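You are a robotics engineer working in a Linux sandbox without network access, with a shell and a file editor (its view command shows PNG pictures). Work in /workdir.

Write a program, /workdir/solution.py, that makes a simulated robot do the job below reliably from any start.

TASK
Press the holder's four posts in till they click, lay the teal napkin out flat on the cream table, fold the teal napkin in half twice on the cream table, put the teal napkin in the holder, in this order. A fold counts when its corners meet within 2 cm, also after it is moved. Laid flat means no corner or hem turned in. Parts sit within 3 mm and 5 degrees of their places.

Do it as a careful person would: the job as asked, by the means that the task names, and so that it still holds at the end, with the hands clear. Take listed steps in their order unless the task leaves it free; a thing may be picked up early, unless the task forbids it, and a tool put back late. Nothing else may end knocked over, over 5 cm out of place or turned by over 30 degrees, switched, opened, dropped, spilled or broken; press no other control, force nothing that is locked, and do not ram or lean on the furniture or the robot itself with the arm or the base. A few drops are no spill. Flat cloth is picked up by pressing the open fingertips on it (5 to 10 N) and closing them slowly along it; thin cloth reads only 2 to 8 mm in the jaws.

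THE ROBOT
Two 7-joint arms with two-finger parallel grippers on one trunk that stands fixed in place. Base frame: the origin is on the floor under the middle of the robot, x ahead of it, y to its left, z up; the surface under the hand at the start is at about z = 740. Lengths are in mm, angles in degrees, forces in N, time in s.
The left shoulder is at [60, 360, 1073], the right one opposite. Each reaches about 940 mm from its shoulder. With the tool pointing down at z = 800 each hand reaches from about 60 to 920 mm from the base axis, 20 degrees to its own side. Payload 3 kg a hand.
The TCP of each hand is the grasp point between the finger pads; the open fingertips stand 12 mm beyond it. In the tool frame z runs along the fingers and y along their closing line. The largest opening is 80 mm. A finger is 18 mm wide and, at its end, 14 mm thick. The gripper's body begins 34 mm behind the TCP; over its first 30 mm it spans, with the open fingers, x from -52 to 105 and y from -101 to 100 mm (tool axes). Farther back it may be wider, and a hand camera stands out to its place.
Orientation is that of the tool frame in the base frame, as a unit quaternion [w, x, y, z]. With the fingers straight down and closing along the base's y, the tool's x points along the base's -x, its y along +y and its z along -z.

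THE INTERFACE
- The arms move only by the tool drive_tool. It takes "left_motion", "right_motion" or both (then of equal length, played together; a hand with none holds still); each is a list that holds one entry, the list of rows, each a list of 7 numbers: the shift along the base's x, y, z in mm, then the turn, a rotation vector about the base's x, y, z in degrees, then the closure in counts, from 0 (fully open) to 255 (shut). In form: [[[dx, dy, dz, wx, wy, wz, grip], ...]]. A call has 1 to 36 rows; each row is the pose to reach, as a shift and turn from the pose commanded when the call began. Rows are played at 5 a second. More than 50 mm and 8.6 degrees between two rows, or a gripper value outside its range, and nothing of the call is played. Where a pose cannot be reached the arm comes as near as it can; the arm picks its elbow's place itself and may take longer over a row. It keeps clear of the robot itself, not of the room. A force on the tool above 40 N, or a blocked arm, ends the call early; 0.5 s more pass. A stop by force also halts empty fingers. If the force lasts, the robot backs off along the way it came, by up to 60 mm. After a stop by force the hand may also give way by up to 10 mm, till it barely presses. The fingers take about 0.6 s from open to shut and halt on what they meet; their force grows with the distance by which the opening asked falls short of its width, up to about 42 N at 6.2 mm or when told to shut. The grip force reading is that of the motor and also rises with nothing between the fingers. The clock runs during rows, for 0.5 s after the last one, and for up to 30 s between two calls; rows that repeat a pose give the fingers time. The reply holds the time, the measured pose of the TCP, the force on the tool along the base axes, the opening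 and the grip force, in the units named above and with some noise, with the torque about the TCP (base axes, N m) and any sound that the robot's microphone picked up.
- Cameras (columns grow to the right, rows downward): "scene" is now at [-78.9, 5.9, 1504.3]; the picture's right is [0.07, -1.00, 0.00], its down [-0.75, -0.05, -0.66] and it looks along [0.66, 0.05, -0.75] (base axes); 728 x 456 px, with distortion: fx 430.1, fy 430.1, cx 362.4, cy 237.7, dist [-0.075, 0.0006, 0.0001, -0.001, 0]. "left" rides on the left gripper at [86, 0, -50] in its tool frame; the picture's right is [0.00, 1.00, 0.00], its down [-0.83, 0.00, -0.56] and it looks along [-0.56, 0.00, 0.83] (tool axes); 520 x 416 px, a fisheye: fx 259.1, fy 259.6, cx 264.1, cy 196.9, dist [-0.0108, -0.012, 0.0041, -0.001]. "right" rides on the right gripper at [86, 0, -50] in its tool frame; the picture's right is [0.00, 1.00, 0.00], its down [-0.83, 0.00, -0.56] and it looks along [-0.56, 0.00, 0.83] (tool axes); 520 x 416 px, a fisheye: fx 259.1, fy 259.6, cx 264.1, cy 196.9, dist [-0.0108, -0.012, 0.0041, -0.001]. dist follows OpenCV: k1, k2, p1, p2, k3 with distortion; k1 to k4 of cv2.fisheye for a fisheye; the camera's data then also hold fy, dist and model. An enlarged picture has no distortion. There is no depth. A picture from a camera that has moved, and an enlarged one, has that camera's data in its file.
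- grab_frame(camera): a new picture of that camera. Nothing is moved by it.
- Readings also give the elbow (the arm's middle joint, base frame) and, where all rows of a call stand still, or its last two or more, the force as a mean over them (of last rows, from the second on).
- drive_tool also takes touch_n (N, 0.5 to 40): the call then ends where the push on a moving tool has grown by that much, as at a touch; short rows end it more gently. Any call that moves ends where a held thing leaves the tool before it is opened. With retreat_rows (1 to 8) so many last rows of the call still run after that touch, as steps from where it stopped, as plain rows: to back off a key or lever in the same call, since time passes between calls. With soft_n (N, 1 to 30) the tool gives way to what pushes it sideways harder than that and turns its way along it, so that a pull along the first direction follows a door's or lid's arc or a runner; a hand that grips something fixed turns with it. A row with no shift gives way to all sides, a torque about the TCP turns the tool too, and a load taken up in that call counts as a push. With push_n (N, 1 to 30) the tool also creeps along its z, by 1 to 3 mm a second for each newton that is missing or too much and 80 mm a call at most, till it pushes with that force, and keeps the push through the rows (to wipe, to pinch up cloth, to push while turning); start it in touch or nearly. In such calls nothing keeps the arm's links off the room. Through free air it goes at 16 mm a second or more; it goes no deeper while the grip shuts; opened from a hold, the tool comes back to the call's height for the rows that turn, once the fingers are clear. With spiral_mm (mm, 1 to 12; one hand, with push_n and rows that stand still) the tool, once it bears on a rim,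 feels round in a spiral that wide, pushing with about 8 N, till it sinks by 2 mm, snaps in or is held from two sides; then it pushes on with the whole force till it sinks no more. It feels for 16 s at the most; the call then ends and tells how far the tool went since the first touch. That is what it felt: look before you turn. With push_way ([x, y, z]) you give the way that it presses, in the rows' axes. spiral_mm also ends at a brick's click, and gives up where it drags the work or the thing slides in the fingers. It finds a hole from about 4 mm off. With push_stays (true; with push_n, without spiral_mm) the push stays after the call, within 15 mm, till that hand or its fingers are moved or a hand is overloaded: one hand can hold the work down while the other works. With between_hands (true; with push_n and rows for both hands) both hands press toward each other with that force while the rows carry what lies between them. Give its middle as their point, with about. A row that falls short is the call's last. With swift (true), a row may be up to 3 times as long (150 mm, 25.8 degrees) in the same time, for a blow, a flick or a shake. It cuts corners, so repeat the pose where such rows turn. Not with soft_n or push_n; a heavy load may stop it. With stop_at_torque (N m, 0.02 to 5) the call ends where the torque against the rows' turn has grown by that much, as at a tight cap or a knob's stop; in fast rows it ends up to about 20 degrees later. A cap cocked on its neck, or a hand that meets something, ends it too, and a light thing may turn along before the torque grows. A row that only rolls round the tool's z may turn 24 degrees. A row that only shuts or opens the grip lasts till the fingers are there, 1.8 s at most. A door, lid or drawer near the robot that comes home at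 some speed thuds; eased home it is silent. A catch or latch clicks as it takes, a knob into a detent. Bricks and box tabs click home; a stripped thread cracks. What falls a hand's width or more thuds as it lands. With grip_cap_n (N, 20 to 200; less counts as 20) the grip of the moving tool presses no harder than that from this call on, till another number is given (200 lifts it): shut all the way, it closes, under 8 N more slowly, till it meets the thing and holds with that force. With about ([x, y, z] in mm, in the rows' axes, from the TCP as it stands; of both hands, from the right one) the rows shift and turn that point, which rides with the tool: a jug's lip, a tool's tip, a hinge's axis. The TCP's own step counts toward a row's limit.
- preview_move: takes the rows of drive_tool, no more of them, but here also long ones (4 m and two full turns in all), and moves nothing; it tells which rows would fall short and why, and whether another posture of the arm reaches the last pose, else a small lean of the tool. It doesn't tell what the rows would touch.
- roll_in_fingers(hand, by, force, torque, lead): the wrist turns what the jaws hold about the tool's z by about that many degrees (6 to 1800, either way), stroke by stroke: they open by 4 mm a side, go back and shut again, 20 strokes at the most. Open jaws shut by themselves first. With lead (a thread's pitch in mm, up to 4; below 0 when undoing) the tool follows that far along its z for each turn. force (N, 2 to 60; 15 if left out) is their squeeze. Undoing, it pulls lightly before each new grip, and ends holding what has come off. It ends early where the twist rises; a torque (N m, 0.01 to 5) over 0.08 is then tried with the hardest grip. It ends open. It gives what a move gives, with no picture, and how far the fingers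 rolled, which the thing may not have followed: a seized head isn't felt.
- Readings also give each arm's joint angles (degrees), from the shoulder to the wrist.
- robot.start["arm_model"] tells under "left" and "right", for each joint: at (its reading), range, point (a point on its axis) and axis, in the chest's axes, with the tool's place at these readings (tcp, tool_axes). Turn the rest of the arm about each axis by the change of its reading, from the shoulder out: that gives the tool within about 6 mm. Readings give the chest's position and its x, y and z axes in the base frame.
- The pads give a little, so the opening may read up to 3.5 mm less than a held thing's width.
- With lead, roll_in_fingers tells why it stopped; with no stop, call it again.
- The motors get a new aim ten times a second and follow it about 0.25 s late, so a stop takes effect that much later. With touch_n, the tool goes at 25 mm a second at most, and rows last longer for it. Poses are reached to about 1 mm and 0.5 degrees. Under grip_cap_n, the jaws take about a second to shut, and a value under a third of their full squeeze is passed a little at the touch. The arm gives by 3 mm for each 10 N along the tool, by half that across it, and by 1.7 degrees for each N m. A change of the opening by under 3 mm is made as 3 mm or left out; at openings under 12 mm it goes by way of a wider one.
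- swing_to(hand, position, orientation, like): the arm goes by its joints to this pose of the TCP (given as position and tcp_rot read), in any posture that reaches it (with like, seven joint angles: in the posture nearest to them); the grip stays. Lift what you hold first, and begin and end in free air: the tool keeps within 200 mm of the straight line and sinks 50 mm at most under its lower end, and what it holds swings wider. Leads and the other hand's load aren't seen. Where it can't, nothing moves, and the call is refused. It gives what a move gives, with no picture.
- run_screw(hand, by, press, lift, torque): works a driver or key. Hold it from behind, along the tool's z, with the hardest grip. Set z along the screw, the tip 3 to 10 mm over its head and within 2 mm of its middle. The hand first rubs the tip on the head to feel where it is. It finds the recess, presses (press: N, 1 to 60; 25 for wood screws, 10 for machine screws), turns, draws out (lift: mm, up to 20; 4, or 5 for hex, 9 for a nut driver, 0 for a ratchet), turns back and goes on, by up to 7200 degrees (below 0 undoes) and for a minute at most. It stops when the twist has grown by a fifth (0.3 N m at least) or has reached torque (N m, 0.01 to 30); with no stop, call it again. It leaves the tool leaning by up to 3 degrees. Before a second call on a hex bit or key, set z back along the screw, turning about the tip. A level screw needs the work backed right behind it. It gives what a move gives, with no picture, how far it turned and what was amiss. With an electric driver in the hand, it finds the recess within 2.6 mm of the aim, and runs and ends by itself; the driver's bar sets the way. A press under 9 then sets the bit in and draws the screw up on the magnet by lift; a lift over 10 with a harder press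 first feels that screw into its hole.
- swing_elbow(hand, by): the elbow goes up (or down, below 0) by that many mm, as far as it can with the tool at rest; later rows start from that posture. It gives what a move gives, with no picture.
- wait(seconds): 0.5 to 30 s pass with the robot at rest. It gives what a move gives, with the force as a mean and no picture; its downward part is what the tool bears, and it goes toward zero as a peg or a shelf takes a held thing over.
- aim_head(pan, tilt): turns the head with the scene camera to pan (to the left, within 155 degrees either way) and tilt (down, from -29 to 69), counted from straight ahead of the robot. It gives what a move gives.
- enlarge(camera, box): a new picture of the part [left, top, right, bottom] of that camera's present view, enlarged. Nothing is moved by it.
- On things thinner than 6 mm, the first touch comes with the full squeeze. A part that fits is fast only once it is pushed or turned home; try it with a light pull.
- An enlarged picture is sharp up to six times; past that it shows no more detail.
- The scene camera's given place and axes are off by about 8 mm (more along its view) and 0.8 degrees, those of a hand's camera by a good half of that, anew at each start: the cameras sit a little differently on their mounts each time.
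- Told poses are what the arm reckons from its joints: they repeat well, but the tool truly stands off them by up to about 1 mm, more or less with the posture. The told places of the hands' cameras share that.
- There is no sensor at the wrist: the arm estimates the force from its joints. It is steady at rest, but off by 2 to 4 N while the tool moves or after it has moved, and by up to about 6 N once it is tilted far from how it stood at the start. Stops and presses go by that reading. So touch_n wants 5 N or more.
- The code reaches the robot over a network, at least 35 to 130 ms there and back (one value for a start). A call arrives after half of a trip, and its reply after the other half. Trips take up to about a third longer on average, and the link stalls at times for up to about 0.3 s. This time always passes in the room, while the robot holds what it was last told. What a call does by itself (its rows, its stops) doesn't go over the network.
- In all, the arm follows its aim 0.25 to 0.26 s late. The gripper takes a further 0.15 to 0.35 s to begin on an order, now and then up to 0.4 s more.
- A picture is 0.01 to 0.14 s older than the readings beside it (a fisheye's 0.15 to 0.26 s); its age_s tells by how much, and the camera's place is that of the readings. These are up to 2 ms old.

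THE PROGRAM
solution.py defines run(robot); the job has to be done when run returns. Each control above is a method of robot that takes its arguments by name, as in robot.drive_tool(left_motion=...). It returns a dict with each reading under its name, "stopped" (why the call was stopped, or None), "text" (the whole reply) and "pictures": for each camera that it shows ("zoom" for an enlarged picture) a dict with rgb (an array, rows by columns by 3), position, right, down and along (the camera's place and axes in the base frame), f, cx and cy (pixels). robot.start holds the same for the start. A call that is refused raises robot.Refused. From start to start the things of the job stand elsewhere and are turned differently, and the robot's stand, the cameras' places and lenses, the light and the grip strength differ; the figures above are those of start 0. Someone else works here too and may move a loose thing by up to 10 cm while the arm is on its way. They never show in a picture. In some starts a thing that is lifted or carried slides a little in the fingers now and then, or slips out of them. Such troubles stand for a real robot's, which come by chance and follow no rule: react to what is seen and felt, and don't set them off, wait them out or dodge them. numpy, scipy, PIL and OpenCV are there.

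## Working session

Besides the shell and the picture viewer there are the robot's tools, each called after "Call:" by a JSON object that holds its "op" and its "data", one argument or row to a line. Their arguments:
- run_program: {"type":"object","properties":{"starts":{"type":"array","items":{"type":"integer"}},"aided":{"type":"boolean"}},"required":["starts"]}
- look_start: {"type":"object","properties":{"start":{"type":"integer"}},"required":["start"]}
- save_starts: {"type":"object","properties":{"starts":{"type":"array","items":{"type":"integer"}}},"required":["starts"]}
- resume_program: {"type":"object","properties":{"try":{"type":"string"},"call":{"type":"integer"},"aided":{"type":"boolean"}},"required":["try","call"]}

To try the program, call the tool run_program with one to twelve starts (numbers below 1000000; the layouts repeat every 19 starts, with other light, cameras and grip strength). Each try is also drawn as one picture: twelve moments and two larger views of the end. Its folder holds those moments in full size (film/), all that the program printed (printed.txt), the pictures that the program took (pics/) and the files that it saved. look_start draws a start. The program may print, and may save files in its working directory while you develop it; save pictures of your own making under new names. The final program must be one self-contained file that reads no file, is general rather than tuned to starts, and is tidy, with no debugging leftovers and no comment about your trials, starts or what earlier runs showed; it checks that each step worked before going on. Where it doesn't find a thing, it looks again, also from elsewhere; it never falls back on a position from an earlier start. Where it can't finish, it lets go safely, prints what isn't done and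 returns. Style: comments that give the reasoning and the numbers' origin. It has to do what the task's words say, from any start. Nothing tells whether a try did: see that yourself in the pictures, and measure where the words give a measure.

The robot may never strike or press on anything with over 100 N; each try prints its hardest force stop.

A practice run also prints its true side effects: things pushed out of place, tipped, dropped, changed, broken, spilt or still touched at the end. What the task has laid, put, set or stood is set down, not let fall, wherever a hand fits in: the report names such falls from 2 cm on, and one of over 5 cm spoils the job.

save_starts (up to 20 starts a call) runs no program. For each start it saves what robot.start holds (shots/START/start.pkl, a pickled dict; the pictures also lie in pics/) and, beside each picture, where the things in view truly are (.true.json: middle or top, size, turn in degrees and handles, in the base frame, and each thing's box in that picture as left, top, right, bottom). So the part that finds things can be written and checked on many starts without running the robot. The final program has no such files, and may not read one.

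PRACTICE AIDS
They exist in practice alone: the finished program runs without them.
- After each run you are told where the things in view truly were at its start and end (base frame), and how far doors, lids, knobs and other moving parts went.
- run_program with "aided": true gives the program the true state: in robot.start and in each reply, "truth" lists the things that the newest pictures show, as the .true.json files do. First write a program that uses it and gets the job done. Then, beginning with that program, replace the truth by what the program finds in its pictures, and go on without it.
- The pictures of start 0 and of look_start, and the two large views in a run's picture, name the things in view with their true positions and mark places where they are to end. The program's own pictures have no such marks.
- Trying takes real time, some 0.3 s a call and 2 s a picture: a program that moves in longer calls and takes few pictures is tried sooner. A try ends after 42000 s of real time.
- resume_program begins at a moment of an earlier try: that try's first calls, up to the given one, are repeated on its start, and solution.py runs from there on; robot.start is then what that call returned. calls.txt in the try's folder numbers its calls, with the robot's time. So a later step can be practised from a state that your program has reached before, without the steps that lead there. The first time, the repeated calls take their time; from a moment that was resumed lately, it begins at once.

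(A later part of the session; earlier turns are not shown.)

```bash
cd /workdir && cat src/f_cloth.py
```

```text
# ---- Handling cloth ----

PINCH_JAWS = 44.0           # narrower jaws raise no ridge in a cloth this stiff
PINCH_PUSH = 7.0            # the task gives 5 to 10 N
LAYERS_PUSH = 12.0          # a lower layer is only dragged by the one on it, and needs more to buckle
LAYERS_JAWS = 47.0          # from wider jaws the ridge comes flat-topped and falls over to one side
HEM_INSET, HEM_FOOT = 4.0, 11.0     # a hem is held so far in from it, with so much beyond the outer finger
CREASE_HOLDS = (20.0, 168.0)        # how far from the hems of a strip the hands hold it
LAYER = 0.67                # the cloth's thickness
HOLDING = (0.9, 14.0)       # one layer reads about 1.8 in the jaws, a ridge of several up to 12; empty ones 0.7
ARM_GAP = 185.0             # arms that come closer dodge each other, the left elbow toward the wall
TOUCH_Z = TABLE_Z + TIP     # the TCP with the fingertips on the table
OVER_POSTS = 835.0          # the TCP with the fingertips 10 mm over a post
# A brush, as (way out from a corner's tip, fingertips over the table): high enough to turn a
# standing flap of 16 mm over by its tip, and then down on that flap.
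BRUSH = ((-40, 6), (-12, 9), (12, 9), (12, 1))
GLIDE_GAP, GLIDE_JAWS, GLIDE_PUSH = 240.0, 60.0, 5.0    # four fingertips in a row then span most of the napkin


class Pinch:
    """Where open jaws come down on the cloth, and the angle across which they close; if `free`, others will do.

    The hand shifts by `sweep` as they close; at half the jaws' width one finger stands still and the other rakes.
    If that one is on the bare table, `step` is the thickness of the cloth under the first.
    A pinch that has to be exact names the `corner` (place, way inward, way along) by which it is set.
    Of its `tilts`, those near `tilt` are the best.
    """

    def __init__(self, place, angle, jaws=PINCH_JAWS, sweep=(0.0, 0.0), free=False, step=0.0, corner=None,
                 tilts=(0, 6, -6, 12, -15, 22, -28), tilt=0, push=PINCH_PUSH):
        self.place, self.angle, self.jaws, self.free, self.tilt = np.array(place), angle, jaws, free, tilt
        self.sweep, self.step, self.corner, self.tilts, self.push = np.array(sweep), step, corner, tilts, push

    def roll(self, opening):
        """The lean that keeps both fingertips down at that opening."""
        return math.degrees(self.step / (max(opening, 12.0) + FINGER[1])) * unit(self.sweep)


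def hem_pinch(corner, inward, along):
    """Rakes a single corner along its hem, so that no more than a short foot is left beyond the fingers."""
    return Pinch(corner + HEM_INSET * inward + (PINCH_JAWS / 2 + HEM_FOOT) * along, angle_of(inward),
                 sweep=PINCH_JAWS / 2 * along, corner=(corner, inward, along))


def crease_pinches(rim, ahead, **options):
    """Both hands' pinches on a line across the strip, from a place on its hems; they lean apart to stand so close."""
    return {hand: Pinch(rim - depth * left_of(ahead), angle_of(ahead) + 90, LAYERS_JAWS, tilts=(6, 9, 12, 15), tilt=9, **options)
            for hand, depth in zip(HANDS, CREASE_HOLDS)}


def arm_gap(poses):
    """The least distance between the middles of two arms, from above the hands to the elbows."""
    def line(hand, pose):
        wrist, z = wrist_of(hand, pose), pose.rot[:, 2]
        joints = np.array([pose.p - 150 * z, pose.p - WRIST_BACK * z, wrist, elbow_of(hand, wrist)])
        return np.linspace(joints[:-1], joints[1:], 12).reshape(-1, 3)

    return spatial.distance.cdist(*itertools.starmap(line, poses.items())).min() if len(poses) == 2 else np.inf


class Hold:
    """The hands that hold the cloth, moving as one body. Its angle is square to the line between them;
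    a single hand turns and leans with its arm."""

    def __init__(self, poses):
        places = [poses[hand].p[:2] for hand in HANDS if hand in poses]
        self.middle, self.gap = np.mean(places, 0), dist(places[0], places[-1])
        self.angle = wrap(angle_of(places[0] - places[-1]) - 90) if self.gap else bearing(*poses, self.middle)
        self.yaws = {hand: pose.yaw - self.angle for hand, pose in poses.items()}
        # Hands that stand close keep their lean along that line, which holds their wrists apart.
        self.splays = {hand: pose.lean @ heading(self.angle + 90) if 0 < self.gap < 220 else 0.0 for hand, pose in poses.items()}

    def poses(self, middle, z, angle=0.0, prefer=0.0):
        """The hands' poses there, leaning along that angle as nearly as preferred as their reach allows; or None."""
        angle = angle if self.gap else bearing(*self.yaws, middle)
        ahead = heading(angle)
        places = {hand: middle + SIDE[hand] * self.gap / 2 * left_of(ahead) for hand in self.yaws}
        # Where a wrist runs out of turn, it twists the cloth a little.
        yaws = {hand: np.clip(np.clip(yaw + angle, *(bearing(hand, places[hand]) + 0.99 * np.array(ROLL_RANGE[hand]))),
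                              yaw + angle - 20, yaw + angle + 20) for hand, yaw in self.yaws.items()}
        # The right hand may lean back some more, to keep its wrist off the left forearm.
        for lean, duck in itertools.product((0, 8, -8, 16, -16, 24, -24, 32, -32, 40, -40, 48, 56),
                                            (0, 8, 16, 24) if self.gap and angle < -20 else (0,)):
            poses = {hand: Pose(at(places[hand], z), yaws[hand],
                                (prefer + lean - duck * (hand == "right")) * ahead + self.splays[hand] * left_of(ahead))
                     for hand in places}
            if all(reaches(hand, pose) for hand, pose in poses.items()) and arm_gap(poses) >= ARM_GAP:
                return poses
        return None

    def lift_way(self, middle, z, angle=0.0):
        """Up by 200 mm at the most, and on in an even turn to that place."""
        low = min(z, TOUCH_Z + 200)
        return [self.poses(self.middle + t * (middle - self.middle), low + t * (z - low),
                           self.angle + t * (angle - self.angle)) for t in np.linspace(0, 1, 5)]


def shifted(poses, shifts):
    """The hands' poses, each shifted level. Hands that stand close keep their gap, or the arms would dodge each other."""
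    hold = Hold(poses)
    if 0 < hold.gap < 175:
        line = left_of(heading(hold.angle))
        mean = np.mean([shift @ line for shift in shifts.values()])
        shifts = {hand: shift + (mean - shift @ line) * line for hand, shift in shifts.items()}
    return {hand: pose.moved(at(shifts[hand], 0)) for hand, pose in poses.items()}


class Hands:
    """Pinches, carries and lets go of the napkin."""

    def __init__(self, room):
        self.room, self.rig = room, room.rig
        self.pinches = {}
        self.raked = {}     # to which side of its heading each hand has raked: 1, -1, or 0 for a plain pinch

    # -- planning --

    @staticmethod
    def apart(poses):
        """Whether the hands' bodies keep 8 mm between them, and the arms as much as the robot wants."""
        if arm_gap(poses) < ARM_GAP:
            return False
        body = np.vstack([np.reshape(np.meshgrid(*map(np.linspace, low, high, (4, 9, 3))), (3, -1)).T
                          for low, high in HAND_BOXES])
        return all(np.linalg.norm(own - np.clip(own, low, high), axis=1).min() > 8
                   for own in ((one.p + body @ one.rot.T - other.p) @ other.rot
                               for one, other in itertools.permutations(poses.values(), 2))
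                   for low, high in HAND_BOXES)

    def passable(self, way):
        """Whether shut hands may stand at each of a list of {hand: pose}."""
        return all(way) and all(all(self.room.clear(hand, pose, 0.0) for hand, pose in poses.items()) and self.apart(poses)
                                for poses in way)

    def stances(self, hand, pinch):
        """(cost, pose) of the best ways in which a hand can make that pinch."""
        out = []
        for turn in np.arange(-360, 361, 22.5 if pinch.free else 180):
            yaw = wrap(pinch.angle, 180) + turn
            poses = (tilted(at(pinch.place, self.room.level_at(pinch.place) + dip(tilt)), yaw, tilt) for tilt in pinch.tilts)
            # With the wrist nearly straight the arm misjudges its push, by as much as 60 N.
            poses = (pose for pose in poses if self.room.clear(hand, pose, pinch.jaws)
                     and wrist_bend(hand, pose) > (24 if pinch.free else 18))
            out += [(0.3 * abs(wrap(turn, 90)) + abs(pose.tilt - pinch.tilt) ** 1.1 + 0.1 * abs(yaw - bearing(hand, pinch.place))
                     + 20 * (wrist_bend(hand, pose) < 24), pose)
                    for pose in itertools.islice(poses, 1 if pinch.free else None)]
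        return sorted(out, key=lambda option: option[0])[:7 if pinch.free else None]

    def approach(self, poses):
        """The way to over those poses; the wrists do their turning while the hands are still far apart."""
        def between(hand, along, turned):
            start, end = self.rig.pose(hand), poses[hand].at_height(TRAVEL_Z + 30)
            turn = start.blend(end, turned)
            return Pose(start.blend(end, along).p, turn.yaw, turn.lean)

        return [{hand: between(hand, *shares) for hand in poses} for shares in ((0.3, 0.5), (0.6, 1), (1, 1))]

    def plan(self, pinches, route):
        """The best poses for {hand: pinch} from which `route` finds the hold a clear way; or None."""
        options = itertools.product(*(self.stances(hand, pinch) for hand, pinch in pinches.items()))
        previews = 0
        for option in sorted(options, key=lambda option: sum(cost for cost, _ in option)):
            poses = {hand: pose for hand, (_, pose) in zip(pinches, option)}
            way = self.apart(poses) and route(Hold(poses))
            if way and self.passable(way):
                if self.rig.can_follow(self.approach(poses) + [poses] + way):
                    return poses
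                previews += 1
                if previews == 3:
                    break
        return None

    # -- moving --

    def holds(self, hand):
        return HOLDING[0] < self.rig.width(hand) < HOLDING[1]

    def poses(self, hands=None):
        return {hand: self.rig.pose(hand) for hand in hands or self.pinches}

    def shift(self, by, hands=None, **options):
        return self.rig.go({hand: pose.moved(by) for hand, pose in self.poses(hands).items()}, **options)

    def untwist(self):
        """Rows twist the left arm bit by bit, which would send its elbow to the wall once the hand is drawn in."""
        if "left" in self.pinches and self.rig.now["left_joint angles"][2] < -8:
            self.room.untwist(9.0)

    def hover(self, pinches, poses):
        """Takes the open hands to over their poses; False if they didn't get there."""
        self.pinches = dict(pinches)
        jaws = max(pinch.jaws for pinch in pinches.values())
        way = self.approach(poses)
        self.rig.follow({h: [stop[h] for stop in way] + [pose.at_height(TRAVEL_Z)] for h, pose in poses.items()},
                        speed=225, opening=jaws, rest=1)
        self.untwist()
        return all(dist(self.rig.pose(h).p, pose.at_height(TRAVEL_Z).p) < 8 for h, pose in poses.items())

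    def descend(self, poses, jaws=None):
        """Comes down to those poses; from a post's height on by touch, since things may have been moved."""
        self.rig.go({h: pose.at_height(max(min(self.rig.pose(h).p[2], OVER_POSTS), pose.p[2] + 20)) for h, pose in poses.items()},
                    speed=150, opening=jaws)
        self.rig.go(poses, speed=40, touch_n=12)

    def press(self, force, hands):
        """Lets the hands creep down till they push with that force."""
        for _ in range(5):
            self.rig.play({h: [(self.rig.pose(h), self.rig.opening[h])] * 5 for h in hands}, push_n=force, push_way=STRAIGHT_DOWN)
            if min(self.rig.force(hand)[2] for hand in hands) > 0.7 * force:
                break

    def work_jaws(self, opening, shifts, push=0.0):
        """Takes the jaws evenly to an opening while each hand of {hand: shift} shifts level, with that push if any.

        A fingertip that moves on the bare table may judder, which reads as a push and ends the call; then it goes on.
        """
        starts, done = {hand: self.rig.opening[hand] for hand in shifts}, dict.fromkeys(shifts, 0.0)

        def row(hand, pose, t):
            gaps = [starts[hand] + share * (opening - starts[hand]) for share in (done[hand], t)]
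            roll = self.pinches[hand].roll(min(gaps)) - self.pinches[hand].roll(gaps[0])
            return Pose(pose.p + at((t - done[hand]) * shifts[hand], 0), pose.yaw, pose.lean + roll), gaps[1]

        for _ in range(5):
            rows = max(2, round(10 * (1 - min(done.values()))))
            steps = {h: [row(h, pose, t) for t in [*np.linspace(done[h], 1, rows + 1)[1:], 1, 1]]
                     for h, pose in self.poses(shifts).items()}
            if not self.rig.play(steps, **(dict(push_n=push, push_way=STRAIGHT_DOWN) if push else {}))["stopped"]:
                break
            for hand in shifts:
                done[hand] = np.clip((self.rig.width(hand) - starts[hand]) / (opening - starts[hand]), 0, 1)
                self.rig.opening[hand] = self.rig.width(hand) if self.rig.width(hand) > 12 else opening
            if push:
                self.press(push, shifts)

    def pinch(self, poses, jaws=None):
        """From above, presses the fingers on the cloth, closes them and lifts a little; True if all hold."""
        pinches = {hand: self.pinches[hand] for hand in poses}
        self.raked.update({h: round(unit(pinches[h].sweep) @ heading(pose.yaw + 90)) for h, pose in poses.items()})
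        self.descend({h: Pose(pose.p + 10 * UP, pose.yaw, pose.lean + pinches[h].roll(pinches[h].jaws))
                      for h, pose in poses.items()}, jaws)
        l0 = [self.rig.pose(h).lean for h in poses]  # DEV
        push = max(pinch.push for pinch in pinches.values())
        self.press(min(push, PINCH_PUSH), poses)
        off = [np.r_[self.rig.pose(h).p[2] - poses[h].p[2], self.rig.pose(h).lean - l] for h, l in zip(poses, l0)]; f = [self.rig.force(h)[2] for h in poses]  # DEV
        if push > PINCH_PUSH:   # in two stages, since the hand creeps the faster the more is missing
            self.press(push, poses)
            self.rig.set_jaws(poses, 0.0, rows=7)["stopped"] and self.rig.set_jaws(poses, 0.0)
        else:
            self.work_jaws(0.0, {h: pinch.sweep for h, pinch in pinches.items()}, push)
        self.rig.go({h: Pose(self.rig.pose(h).p + 20 * UP, pose.yaw, pose.lean) for h, pose in poses.items()}, speed=60)
        log("  pinch", *poses.values(), "off", *off, "F", np.array(f), "w", [self.rig.width(h) for h in poses], "t", self.rig.now["time_s"])  # DEV
        return all(map(self.holds, poses))

    def carry(self, way, speed, rest=1):
        """Takes the hands through a list of {hand: pose}; True if they get to its end and still hold.

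        A call also ends early where a part of the cloth slips or an elbow has to dodge, so it goes on from there.
        """
        way = list(filter(None, way))
        for _ in range(4 if way else 0):
            way = [self.poses()] + way
            reply = self.rig.follow({h: [poses[h] for poses in way[1:]] for h in self.pinches}, speed, rest=rest)
            now = self.poses()
            if all(dist(now[h].p, way[-1][h].p) < 8 for h in now) or not all(map(self.holds, now)):
                if not all(map(self.holds, now)): log("  lost", now, [self.rig.width(h) for h in now])  # DEV
                return all(map(self.holds, now))
            log("  short", now, [l for l in reply["text"].splitlines() if "out of reach" in l])  # DEV
            leg = np.argmin([sum(dist(a[h].p, now[h].p) + dist(now[h].p, b[h].p) - dist(a[h].p, b[h].p) for h in now)
                             for a, b in zip(way, way[1:])])
            if "blocked" in str(reply["stopped"]) or max(np.linalg.norm(self.rig.force(hand)) for hand in now) > 25:
                self.rig.go({h: pose.blend(way[leg][h], 40 / max(dist(pose.p, way[leg][h].p), 40)) for h, pose in now.items()})
                self.room.mind_elbow("left")
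                break
            way = way[leg + 1:]
        return False

    def fling(self, way):
        """Comes to rest at the first of a list of {hand: pose} and goes through the others in one row each."""
        if not (all(way) and self.carry(way[:1], 150, rest=6)):
            return False
        rows = {hand: [pose] for hand, pose in self.poses().items()}
        for (hand, poses), (last, stop) in itertools.product(rows.items(), zip(way, way[1:])):
            turn = math.hypot(stop[hand].yaw - poses[-1].yaw, dist(stop[hand].lean, poses[-1].lean))
            turned = poses[-1].blend(stop[hand], 22 / max(turn, 22))       # a swift row may turn by 25 degrees
            poses.append(Pose(poses[-1].p + stop[hand].p - last[hand].p, turned.yaw, turned.lean))
        t = self.rig.now["time_s"]  # DEV
        self.rig.play({h: [(pose, self.rig.opening[h]) for pose in poses[1:]] for h, poses in rows.items()}, swift=True)
        log("  fling", round(self.rig.now["time_s"] - t, 1), Hold(way[0]).middle, [round(dist(self.rig.pose(h).p, way[-1][h].p)) for h in rows])  # DEV
        return all(map(self.holds, rows))

    def draw_taut(self, most, ease):
        """Parts the hands slowly till the cloth pulls, and eases off, or till they are `most` apart."""
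        hold = Hold(self.poses())

        def part(by, **options):
            way = at(left_of(heading(hold.angle)) * by / 2, 0)
            return self.rig.go({h: pose.moved(SIDE[h] * way) for h, pose in self.poses().items()}, **options)

        if len(self.pinches) == 2 and hold.gap < most and part(most - hold.gap, speed=14, touch_n=6)["stopped"]:
            f = [self.rig.force(h)[1] for h in HANDS]  # DEV
            part(-ease, speed=40)
            log("  taut", round(hold.gap), round(Hold(self.poses()).gap), np.array(f), np.array([self.rig.force(h)[1] for h in HANDS]))  # DEV

    def set_down(self):
        """Where a carry has ended early, one hand keeps the cloth and takes it down to the middle of the lane."""
        high = [h for h, pose in self.poses().items() if self.holds(h) and pose.p[2] > self.room.level_at(pose.p) + TIP + 40]
        if high:
            hand = max(high, key=HANDS.index)
            log("  set down", self.poses())  # DEV
            if self.pinches.pop(OTHER[hand], None):
                self.rig.set_jaws([OTHER[hand]], PINCH_JAWS)
                self.room.park([OTHER[hand]])
            spot = np.array([self.room.table[0] - 20, self.room.lane])
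            goal = self.room.pose_at(hand, at(within_reach(hand, spot, 730.0), OVER_POSTS))
            self.room.travel(hand, goal, TOUCH_Z + 250, speed=150)
            self.descend({hand: goal.at_height(self.room.level_at(goal.p) + TIP + 14)})

    def rise(self):
        self.shift(40 * UP, speed=70)
        self.rig.go({h: pose.at_height(max(pose.p[2], TRAVEL_Z + 55)) for h, pose in self.poses().items()})

    def let_go(self, way=-1):
        """Opens the jaws and rises. After a rake the finger that stood still does so again; with `way` 1, the other."""
        self.set_down()
        jaws = min(FULL_OPEN, 14 + max(pinch.jaws for pinch in self.pinches.values()))
        self.work_jaws(jaws, {h: way * self.raked[h] * jaws / 2 * heading(pose.yaw + 90) for h, pose in self.poses().items()})
        self.rise()

    def iron_out(self):
        """From 30 mm up, lays a held hem down and draws its corners out under the outer fingers.

        The hands come down inward, so the feet beyond the fingers trail and cannot tuck under.
        """
        line = left_of(heading(Hold(self.poses()).angle))
        self.rig.go({h: Pose(at(pose.p[:2] - SIDE[h] * 12 * line, TOUCH_Z + 6), pose.yaw, pose.lean)
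                     for h, pose in self.poses().items()}, speed=40)
        self.press(4.0, HANDS)
        probe(self, "down")  # DEV
        jaws = PINCH_JAWS + HEM_FOOT + 3
        self.work_jaws(jaws, {h: SIDE[h] * (12 + jaws / 2) * line for h in HANDS}, 4.0)
        self.rise()

    def heap_aside(self, outline, avoid):
        """Lifts the napkin by a pinch near its middle, but off the places to avoid, and heaps it on open table."""
        spot = self.room.open_spot(130.0)

        def route(hold):
            return [hold.poses(place, TOUCH_Z + z) for place, z in
                    ((hold.middle, 150), (hold.middle, 350), (spot - [50, 0], 350), (spot, 150), (spot + [40, 0], 25))]

        places = [place for place in Chart(outline.middle, 120.0, 20.0).grid(0)[..., :2].reshape(-1, 2)
                  if outline.depth(place) > 20 and all(dist(place, other) > 45 for other in avoid)]
        for place, hand in itertools.product(sorted(places, key=lambda place: dist(place, outline.middle)), HANDS):
            pinches = {hand: Pinch(place, 0, 56.0, free=True)}
            poses = self.plan(pinches, route)
            if poses:
                if self.hover(pinches, poses) and self.pinch(poses):
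                    self.carry(route(Hold(self.poses())), 120)
                return self.let_go()

    def glide_way(self, stops):
        """The list of {hand: pose} as the middle between the hands goes through those (x, y, angle); or None."""
        stops, ways = np.vstack([np.linspace(a, b, 4) for a, b in zip(stops, stops[1:])]), []
        for hand in HANDS:
            options = ([tilted(at(placed((0, SIDE[hand] * GLIDE_GAP / 2), stop), TABLE_Z + dip(tilt)), stop[2], tilt) for stop in stops]
                       for tilt in (0, -8, 8, -16, 16, -24, -30))
            ways.append(next((way for way in options if all(
                self.room.clear(hand, pose, GLIDE_JAWS) and wrist_bend(hand, pose) > 22 for pose in way)), []))
        return [dict(zip(HANDS, poses)) for poses in zip(*ways)] or None

    def glide(self, way):
        """From just above, presses the open fingers on the lying cloth and slides it along that way; this leaves no crease."""
        self.rig.go({hand: pose.moved(40 * UP) for hand, pose in way[0].items()}, speed=150)
        self.descend({hand: pose.moved(10 * UP) for hand, pose in way[0].items()})
        self.press(GLIDE_PUSH, HANDS)
        self.rig.follow({hand: [poses[hand].at_height(pose.p[2]) for poses in way[1:]] for hand, pose in self.poses().items()},
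                        speed=55, rest=2, push_n=GLIDE_PUSH, push_way=STRAIGHT_DOWN)
        log("  glide", *self.poses().values(), [round(dist(self.rig.pose(h).p, way[-1][h].p)) for h in HANDS], *(self.rig.force(h) for h in HANDS))  # DEV
        self.shift(40 * UP, speed=100)

    def stroke(self, place, out):
        """(hand, pose to look from, poses of a brush outward over a corner); or None.

        The camera stands over the cloth, since from outside a flap that stands up would look like the point.
        """
        strokes = []
        for hand, tilt, turn in itertools.product(HANDS, (0, 12, -15, 22, -28), range(-180, 181, 15)):
            yaw = bearing(hand, place) + turn
            cost = abs(tilt) + 0.05 * abs(turn) - 10 * SIDE[hand] * out[1] - 60 * min(heading(yaw) @ out, 0.3)
            strokes.append((cost, hand, yaw, tilt))
        for _, hand, yaw, tilt in sorted(strokes):
            way = [tilted(at(place + step * out, TABLE_Z + dip(tilt) + gap), yaw, tilt) for step, gap in BRUSH]
            lookout = tilted(at(place - 70 * out + (50 - 2.8 * tilt) * heading(yaw), TRAVEL_Z), yaw, tilt)
            if (all(self.room.clear(hand, pose, 0.0) for pose in (way[0], way[-1], lookout))
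                    and all(reaches(hand, pose.at_height(TRAVEL_Z + 55)) for pose in (way[0], lookout))):
                return hand, lookout, way
        return None

    def brush(self, hand, way):
        """Makes that stroke with shut fingers, and rests on the corner, since a crease gives slowly."""
        self.descend({hand: way[0]}, 0.0)
        self.rig.follow({hand: way[1:]}, speed=25, rest=8, touch_n=12)
        self.shift(25 * UP, [hand], speed=80)
```

```bash
cd /workdir && cat src/e_shape.py; cat src/zdev.py; cat src/build.py
```

```text
# ---- Making out the napkin ----

NAPKIN = 372.0      # its side; pale lines part it into four by four cells
CELL = 84.0         # the teal of a cell
LINE = 9.0          # the pale line on two sides of each cell; so two hems have a pale border and two have none


class Tip:
    """A point of the outline: its place, the way out from it, its opening angle, and how far round it lies."""

    def __init__(self, place, out, opening, along):
        self.place, self.out, self.opening, self.along = place, out, opening, along
        self.true = False   # whether it is one of the napkin's own corners
    def __repr__(self): return f"{'C' if self.true else 't'}{self.place.astype(int)}"  # DEV


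def teal_in(view, cream, grid):
    """Which points of a grid the view shows as teal: over about half of the napkin's own tint."""
    tint = view.sample(grid, tints(view, cream))[..., 0] * seen(view, grid)
    return tint < (min(-0.15, 0.45 * np.median(tint[tint < -0.15])) if np.any(tint < -0.15) else -0.15)


class Outline:
    """The napkin as one view shows it, taken to lie at one height."""

    def __init__(self, view, cream, table, level=TABLE_Z + 2):
        chart = self.chart = Chart(table, np.array([360.0, 510.0]), 1.5)
        self.view, self.cream, self.level = view, cream, level
        self.teal = teal_in(view, cream, chart.grid(level)) & chart.mask(placed(rectangle(*TABLE_SIZE), table))
        # Closing by 14 mm bridges the pale lines.
        size = 2 * round(7 / chart.step) + 1
        whole = cv2.morphologyEx(self.teal.astype(np.uint8), cv2.MORPH_CLOSE,
                                 cv2.getStructuringElement(cv2.MORPH_ELLIPSE, (size, size)))
        contours = cv2.findContours(whole, cv2.RETR_EXTERNAL, cv2.CHAIN_APPROX_NONE)[0]
        contour = max(contours, key=cv2.contourArea, default=np.zeros((1, 1, 2), np.int32))
        self.area = cv2.contourArea(contour) * chart.step ** 2
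        self.found = self.area > CELL ** 2
        if self.found:
            points = ndimage.gaussian_filter1d(chart.places(contour[:, 0]), 1.0, axis=0, mode="wrap")
            way = np.r_[0, np.cumsum(np.linalg.norm(np.roll(points, -1, 0) - points, axis=1))]
            marks = np.arange(0, way[-1], 2.0)
            self.points = np.transpose([np.interp(marks, way[:-1], column, period=way[-1]) for column in points.T])
            self.mask, self.girth = chart.mask(self.points), way[-1]
            self.middle = chart.places(np.argwhere(self.mask).mean(0)[::-1])
            self.tips = self.find_tips()
            self.mark_corners()
            middle, sides, angle = cv2.minAreaRect(self.points.astype(np.float32))
            self.box = np.array([*middle, wrap(angle + 90 * (sides[0] < sides[1]), 180)])    # along its length
            self.length, self.width = max(sides), min(sides)
            self.fill = self.area / np.prod(sides)

    def find_tips(self):
        """The outline's points, judged over 40 mm to each side."""
        back, ahead = np.roll(self.points, 20, 0) - self.points, np.roll(self.points, -20, 0) - self.points
        back, ahead = (v / np.linalg.norm(v, axis=1, keepdims=True) for v in (back, ahead))
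        turn = np.degrees(np.arctan2(ahead[:, 0] * back[:, 1] - ahead[:, 1] * back[:, 0], np.sum(ahead * back, 1)))
        opening = (turn * np.sign(cv2.contourArea(self.points.astype(np.float32), True))) % 360
        sharp = (opening == ndimage.minimum_filter1d(opening, 25, mode="wrap")) & (opening < 150)
        return [Tip(self.points[i], unit(-back[i] - ahead[i]), opening[i], 2.0 * i) for i in np.flatnonzero(sharp)]

    def mark_corners(self):
        """A true corner is the tip of a whole cell; a fold cuts its cells short."""
        labels = ndimage.label(ndimage.binary_erosion(self.teal & self.mask))[0]
        # Each patch as a share of a cell; the erosion takes 0.07 off it.
        shares = np.r_[0, np.bincount(labels.ravel())[1:]] * (self.chart.step / CELL) ** 2
        self.shares, self.cells = ndimage.maximum_filter((shares * (shares < 1.15))[labels], 9), -np.sort(-np.r_[shares, np.zeros(16)])
        for label in np.flatnonzero((shares > 0.55) & (shares < 1.25)):
            cell = self.chart.places(np.argwhere(labels == label)[:, ::-1]).astype(np.float32)
            box = cv2.minAreaRect(cell)
            fill = len(cell) * self.chart.step ** 2 / np.prod(box[1])
            if fill < 0.72 or min(box[1]) < 0.7 * CELL or max(box[1]) > 1.2 * CELL:
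                continue
            for tip in self.tips:
                for vertex in cv2.boxPoints(box):
                    out = unit(vertex - box[0])
                    if dist(vertex, tip.place) < 17 and tip.opening < 120 and out @ tip.out > 0.9:
                        tip.true, tip.out = True, out

    def wholeness(self, a, b):
        """The least share of a cell along the side from a to b: about 0.9 where that is a hem lying flat."""
        inward = unit(left_of(b - a))
        places = np.linspace(a, b, 9)[1::2] + 45 * np.sign(inward @ (self.middle - a)) * inward
        return ndimage.map_coordinates(self.shares, self.chart.cells(places).T[::-1], order=0).min()

    def quarter_share(self, place, out):
        """The least share of a cell among the four at a corner."""
        places = placed(list(itertools.product((-45, -130), repeat=2)), (*place, angle_of(out) - 45))
        return ndimage.map_coordinates(self.shares, self.chart.cells(places).T[::-1], order=0).min()

    def corners(self):
        """The tips that lie outermost along its box's diagonals, each with that diagonal: near right, far right and so on."""
        ways = [heading(wrap(self.box[2], 90) + turn) for turn in (-135, -45, 45, 135)]
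        return [(max(self.tips, key=lambda tip: tip.place @ out), out) for out in ways]

    def depth(self, place):
        """How far inside the outline a place lies."""
        return cv2.pointPolygonTest(self.points.astype(np.float32), (float(place[0]), float(place[1])), True)

    def side(self, angle):
        """The way out from the box's side that faces nearest to that angle, and how far out that side lies."""
        turn = 90 * round((angle - self.box[2]) / 90)
        return heading(self.box[2] + turn), (self.width if turn % 180 else self.length) / 2

    def shift_to(self, view, cream, place):
        """How far a closer view puts the cloth round that place from here, and how well the two then agree."""
        patch, wide = Chart(place, 90.0, 1.5), Chart(place, 111.0, 1.5)
        grid = patch.grid(self.level)
        close = (teal_in(view, cream, grid) - 0.5) * seen(view, grid)
        cells = self.chart.cells(wide.grid(0)).astype(np.float32)
        own = cv2.remap(self.teal.astype(np.float32), cells[..., 0], cells[..., 1], cv2.INTER_LINEAR) - 0.5
        _, best, _, cell = cv2.minMaxLoc(cv2.matchTemplate(own, close.astype(np.float32), cv2.TM_CCORR))
        return patch.origin - wide.places(cell), best / max(np.sum(close ** 2), 1.0)


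def cloth_in(view, cream, grid):
    """Which points of a grid, in steps of 0.5 mm, show the napkin with its pale border."""
    teal = teal_in(view, cream, grid)
    tint, gap = view.sample(grid, tints(view, cream))[..., 0], ndimage.distance_transform_edt(~teal) * 0.5
    table = ((gap > 14) & (gap < 26) & seen(view, grid)).astype(np.float32)
    # The border is bluer than the table beside it by 0.06 and more; in a shadow both are redder.
    beside = cv2.GaussianBlur(tint * table, (0, 0), 24) / np.maximum(cv2.GaussianBlur(table, (0, 0), 24), 1e-3)
    return ndimage.binary_opening(teal | (tint < beside - 0.04) & (gap < 12) & seen(view, grid), iterations=3)


def level_grid(origin, ahead, across, rows, columns):
    """Points on a lying cloth, in steps of 0.5 mm over those two ranges."""
    grid = origin + np.arange(*rows, 0.5)[:, None, None] * ahead + np.arange(*columns, 0.5)[:, None] * across
    return np.dstack([grid, np.full(grid.shape[:2], TABLE_Z + 2)])


def find_tip(view, cream, place, out):
    """The cloth's outermost point near a place, and its width 14 mm behind that; or None."""
    grid = level_grid(place, out, left_of(out), (-70, 70), (-70, 70))
    cloth = cloth_in(view, cream, grid)
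    end = max(np.flatnonzero(cloth.sum(1) > 2), default=0)
    if not 28 <= end < len(cloth) - 1 or not cloth[end - 6].any():
        return None
    return grid[end - 6][cloth[end - 6]].mean(0)[:2] + 3 * out, cloth[end - 28].sum() * 0.5


def edge_points(cloth, visible, lines):
    """(line, first point with cloth) for those lines of a grid on which bare table is seen before it."""
    lines = lines[lines < len(cloth)]
    first = cloth[lines].argmax(1)
    return np.c_[lines, first][(first > 20) & visible[lines, first - 20]]


def find_edge(view, cream, guess, inward):
    """How far inward of a guess the cloth's edge lies; or None."""
    grid = level_grid(guess, left_of(inward), inward, (-35, 35), (-45, 45))
    points = edge_points(cloth_in(view, cream, grid), seen(view, grid), np.arange(0, len(grid), 4))
    return np.median(points[:, 1]) / 2 - 45 if len(points) > 12 else None


def find_corner(view, cream, guess, ahead, across, reach, length=110.0):
    """Where a hem meets a side within `reach` of a guess, and the way that hem runs; or None.

    The cloth lies `ahead` of the hem and `across` from the side. So much of the hem's length is used.
    """
    grid = level_grid(guess, ahead, across, (-reach - 25, reach + 70), (-reach - 25, reach + length))
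    cloth, visible = cloth_in(view, cream, grid), seen(view, grid)
    hem = edge_points(cloth.T, visible.T, int(2 * (2 * reach + 25)) + np.arange(0, 120, 4))
    if len(hem) < 8:
        return None
    side = edge_points(cloth, visible, int(np.median(hem[:, 1])) + np.arange(24, 100, 4))
    if len(side) < 8:
        return None
    column = np.median(side[:, 1])
    hem = edge_points(cloth.T, visible.T, int(column) + np.arange(20, int(2 * length), 4))
    if len(hem) < 20:
        return None
    slope = stats.theilslopes(hem[:, 1], hem[:, 0])[0]
    row = np.median(hem[:, 1] - slope * (hem[:, 0] - column))
    column += slope * (np.median(side[:, 0]) - row)
    return grid[0, 0, :2] + (row * ahead + column * across) / 2, unit(across + slope * ahead)
SAVED=[]
def nap(rig):
    t=rig.now.get('truth') or []; t=t['things'] if isinstance(t,dict) else t
    return next((x for x in t if x['name']=='teal napkin'),None)
def corners(rig):
    n=nap(rig); return None if n is None else np.array(n['own_corners'])
def keep(room,tag,v,camera='scene'):
    SAVED.append(dict(tag=tag,camera=camera,picture=dict(v.picture,rgb=cv2.imencode('.jpg',v.rgb,[cv2.IMWRITE_JPEG_QUALITY,95,cv2.IMWRITE_JPEG_SAMPLING_FACTOR,cv2.IMWRITE_JPEG_SAMPLING_FACTOR_444])[1]),t=room.rig.now['time_s'],mount=room.rig.mount[camera],cream=room.cream[camera],truth=nap(room.rig),table=room.table,holder=room.holder,block=room.block))
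def dump_state(room):
    pickle.dump(dict(mount=room.rig.mount,cream=room.cream,table=room.table,holder=room.holder,block=room.block,home=room.home,lane=room.lane,seated=room.seated),open('state.pkl','wb'))
def restore(room):
    import base64
    s=pickle.loads(base64.b64decode(STATE)); room.rig.mount.update(s.pop('mount')); room.__dict__.update(s); dump_state(room)
def told(rig):
    n=nap(rig)
    if n is None: return ''
    C=np.array(n['own_corners']); d=lambda i,j: round(dist(C[i],C[j]))
    return f"| open {n['lies_open']} top {n['top_z']:.0f} hems {d(0,1)} {d(1,2)} {d(2,3)} {d(3,0)} diag {d(0,2)} {d(1,3)} z {C[:,2].astype(int)}"
def centring(rig,poses,ahead,offset):
    C=corners(rig)
    if C is None: return ''
    C=C[:,:2]; s=C@ahead; lo,hi=C[s<s.mean()],C[s>=s.mean()]; a=left_of(ahead); out=[]
    for h,p in poses.items():
        f=lambda S: np.interp(p.p[:2]@a,*zip(*sorted((c@a,c@ahead) for c in S))) if np.ptp(S@a)>100 else (S@ahead).mean()
        out.append(round(float(p.p[:2]@ahead-(f(lo)+f(hi))/2),1))
    return out,'border ok' if (C[0]-C.mean(0))@offset>0 else 'BORDER WRONG'
HOLDERS=np.array([[604, -82], [653, -169], [452, -187], [489, -148], [570, -197], [602, -277], [557, -118], [490, -12], [662, -166], [627, -216], [660, -147], [669, -214], [530, -87], [694, -195], [519, -75], [468, -175], [546, -122], [789, -148], [729, -228]])
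def K(room): return int(np.argmin(np.linalg.norm(HOLDERS-room.home[:2],axis=1)))
def corner_truth(rig,view,place):
    C=corners(rig)
    if C is None: return ''
    k=int(np.argmin(np.linalg.norm(C[:,:2]-place,axis=1))); out=unit(C[k,:2]-C[:,:2].mean(0))
    return f"c{k} out {(C[k,:2]-place)@out:.0f} z {C[k,2]-740:.0f}"
def near_truth(rig,place,ahead,across):
    C=corners(rig)
    if C is None: return ''
    return [(k,round((c[:2]-place)@ahead),round((c[:2]-place)@across)) for k,c in enumerate(C) if dist(c[:2],place)<45 and c[2]<770]
def probe(H,tag):
    rig=H.rig
    if 'truth' not in rig.now: return
    for h in H.pinches: keep(H.room,tag,rig.look(h),h)
    C=corners(rig)
    if C is None: return
    hold=Hold(H.poses()); h=next(iter(H.pinches)); a=hold.angle if hold.gap else wrap(rig.pose(h).yaw,180); F=np.array([at(heading(a),0),at(heading(a+90),0),UP])
    log('  @'+tag,round(hold.gap),[rig.width(h) for h in H.pinches],[(F@(c-rig.pose(h).p)).round().astype(int).tolist() for c in C])
def gaps(rig,tag,ahead):
    rig.look('scene'); C=corners(rig)
    if C is None: return
    F=np.array([at(ahead,0),at(left_of(ahead),0),UP]); base=C[np.argmin(C[:,2])]
    log('  #'+tag,'max',round(max(dist(a,b) for a in C for b in C)),[(F@(c-base)).round().astype(int).tolist() for c in C])
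def top_view(n,outline,tag):
    room=n.room; h='right'; yaw=bearing(h,outline.box[:2])
    room.travel(h,Pose(at(outline.box[:2]-10*heading(yaw),1000),yaw,-12*heading(yaw)) if dist(outline.box[:2],SHOULDER[h][:2])<650 else Pose(at(outline.box[:2]-20*heading(yaw),1000),yaw),rest=1)
    keep(room,'top_'+tag,room.look(h),h); room.park()
import sys,glob,re
# usage: build.py main_file [final]
parts=sorted(glob.glob('/workdir/src/[a-y]_*.py'))+[f'/workdir/src/{sys.argv[1]}']
final='final' in sys.argv
if not final: parts.insert(-1,'/workdir/src/zdev.py')
out=[]
for p in parts:
    t=open(p).read()
    if final:
        t=re.sub(r'(?ms)^[ ]*# DEV<\n.*?^[ ]*# DEV>\n','',t)
        t=''.join(l for l in t.splitlines(True) if '# DEV' not in l)
    out.append(t.strip('\n')+'\n')
if not final:
    cap=[a[4:] for a in sys.argv if a.startswith('cap=')] or ['1e9']
    out.append('''_run=run
def run(robot):
    global CAP; CAP=%s
    try: _run(robot)
    except SystemError: log('CAP')
    finally: pickle.dump(SAVED,open('seen.pkl','wb'))
'''%cap[0])
st=[a[6:] for a in sys.argv if a.startswith('state=')]
if st:
    import base64; out.append('STATE=%r\n'%base64.b64encode(open(f'/workdir/runs/{st[0]}/state.pkl','rb').read()))
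src='\n\n'.join(out)
src=re.sub(r'\n{4,}','\n\n\n',src)
compile(src,'solution.py','exec')
open('/workdir/solution.py','w').write(src)
print(len(src.splitlines()),'lines')
```

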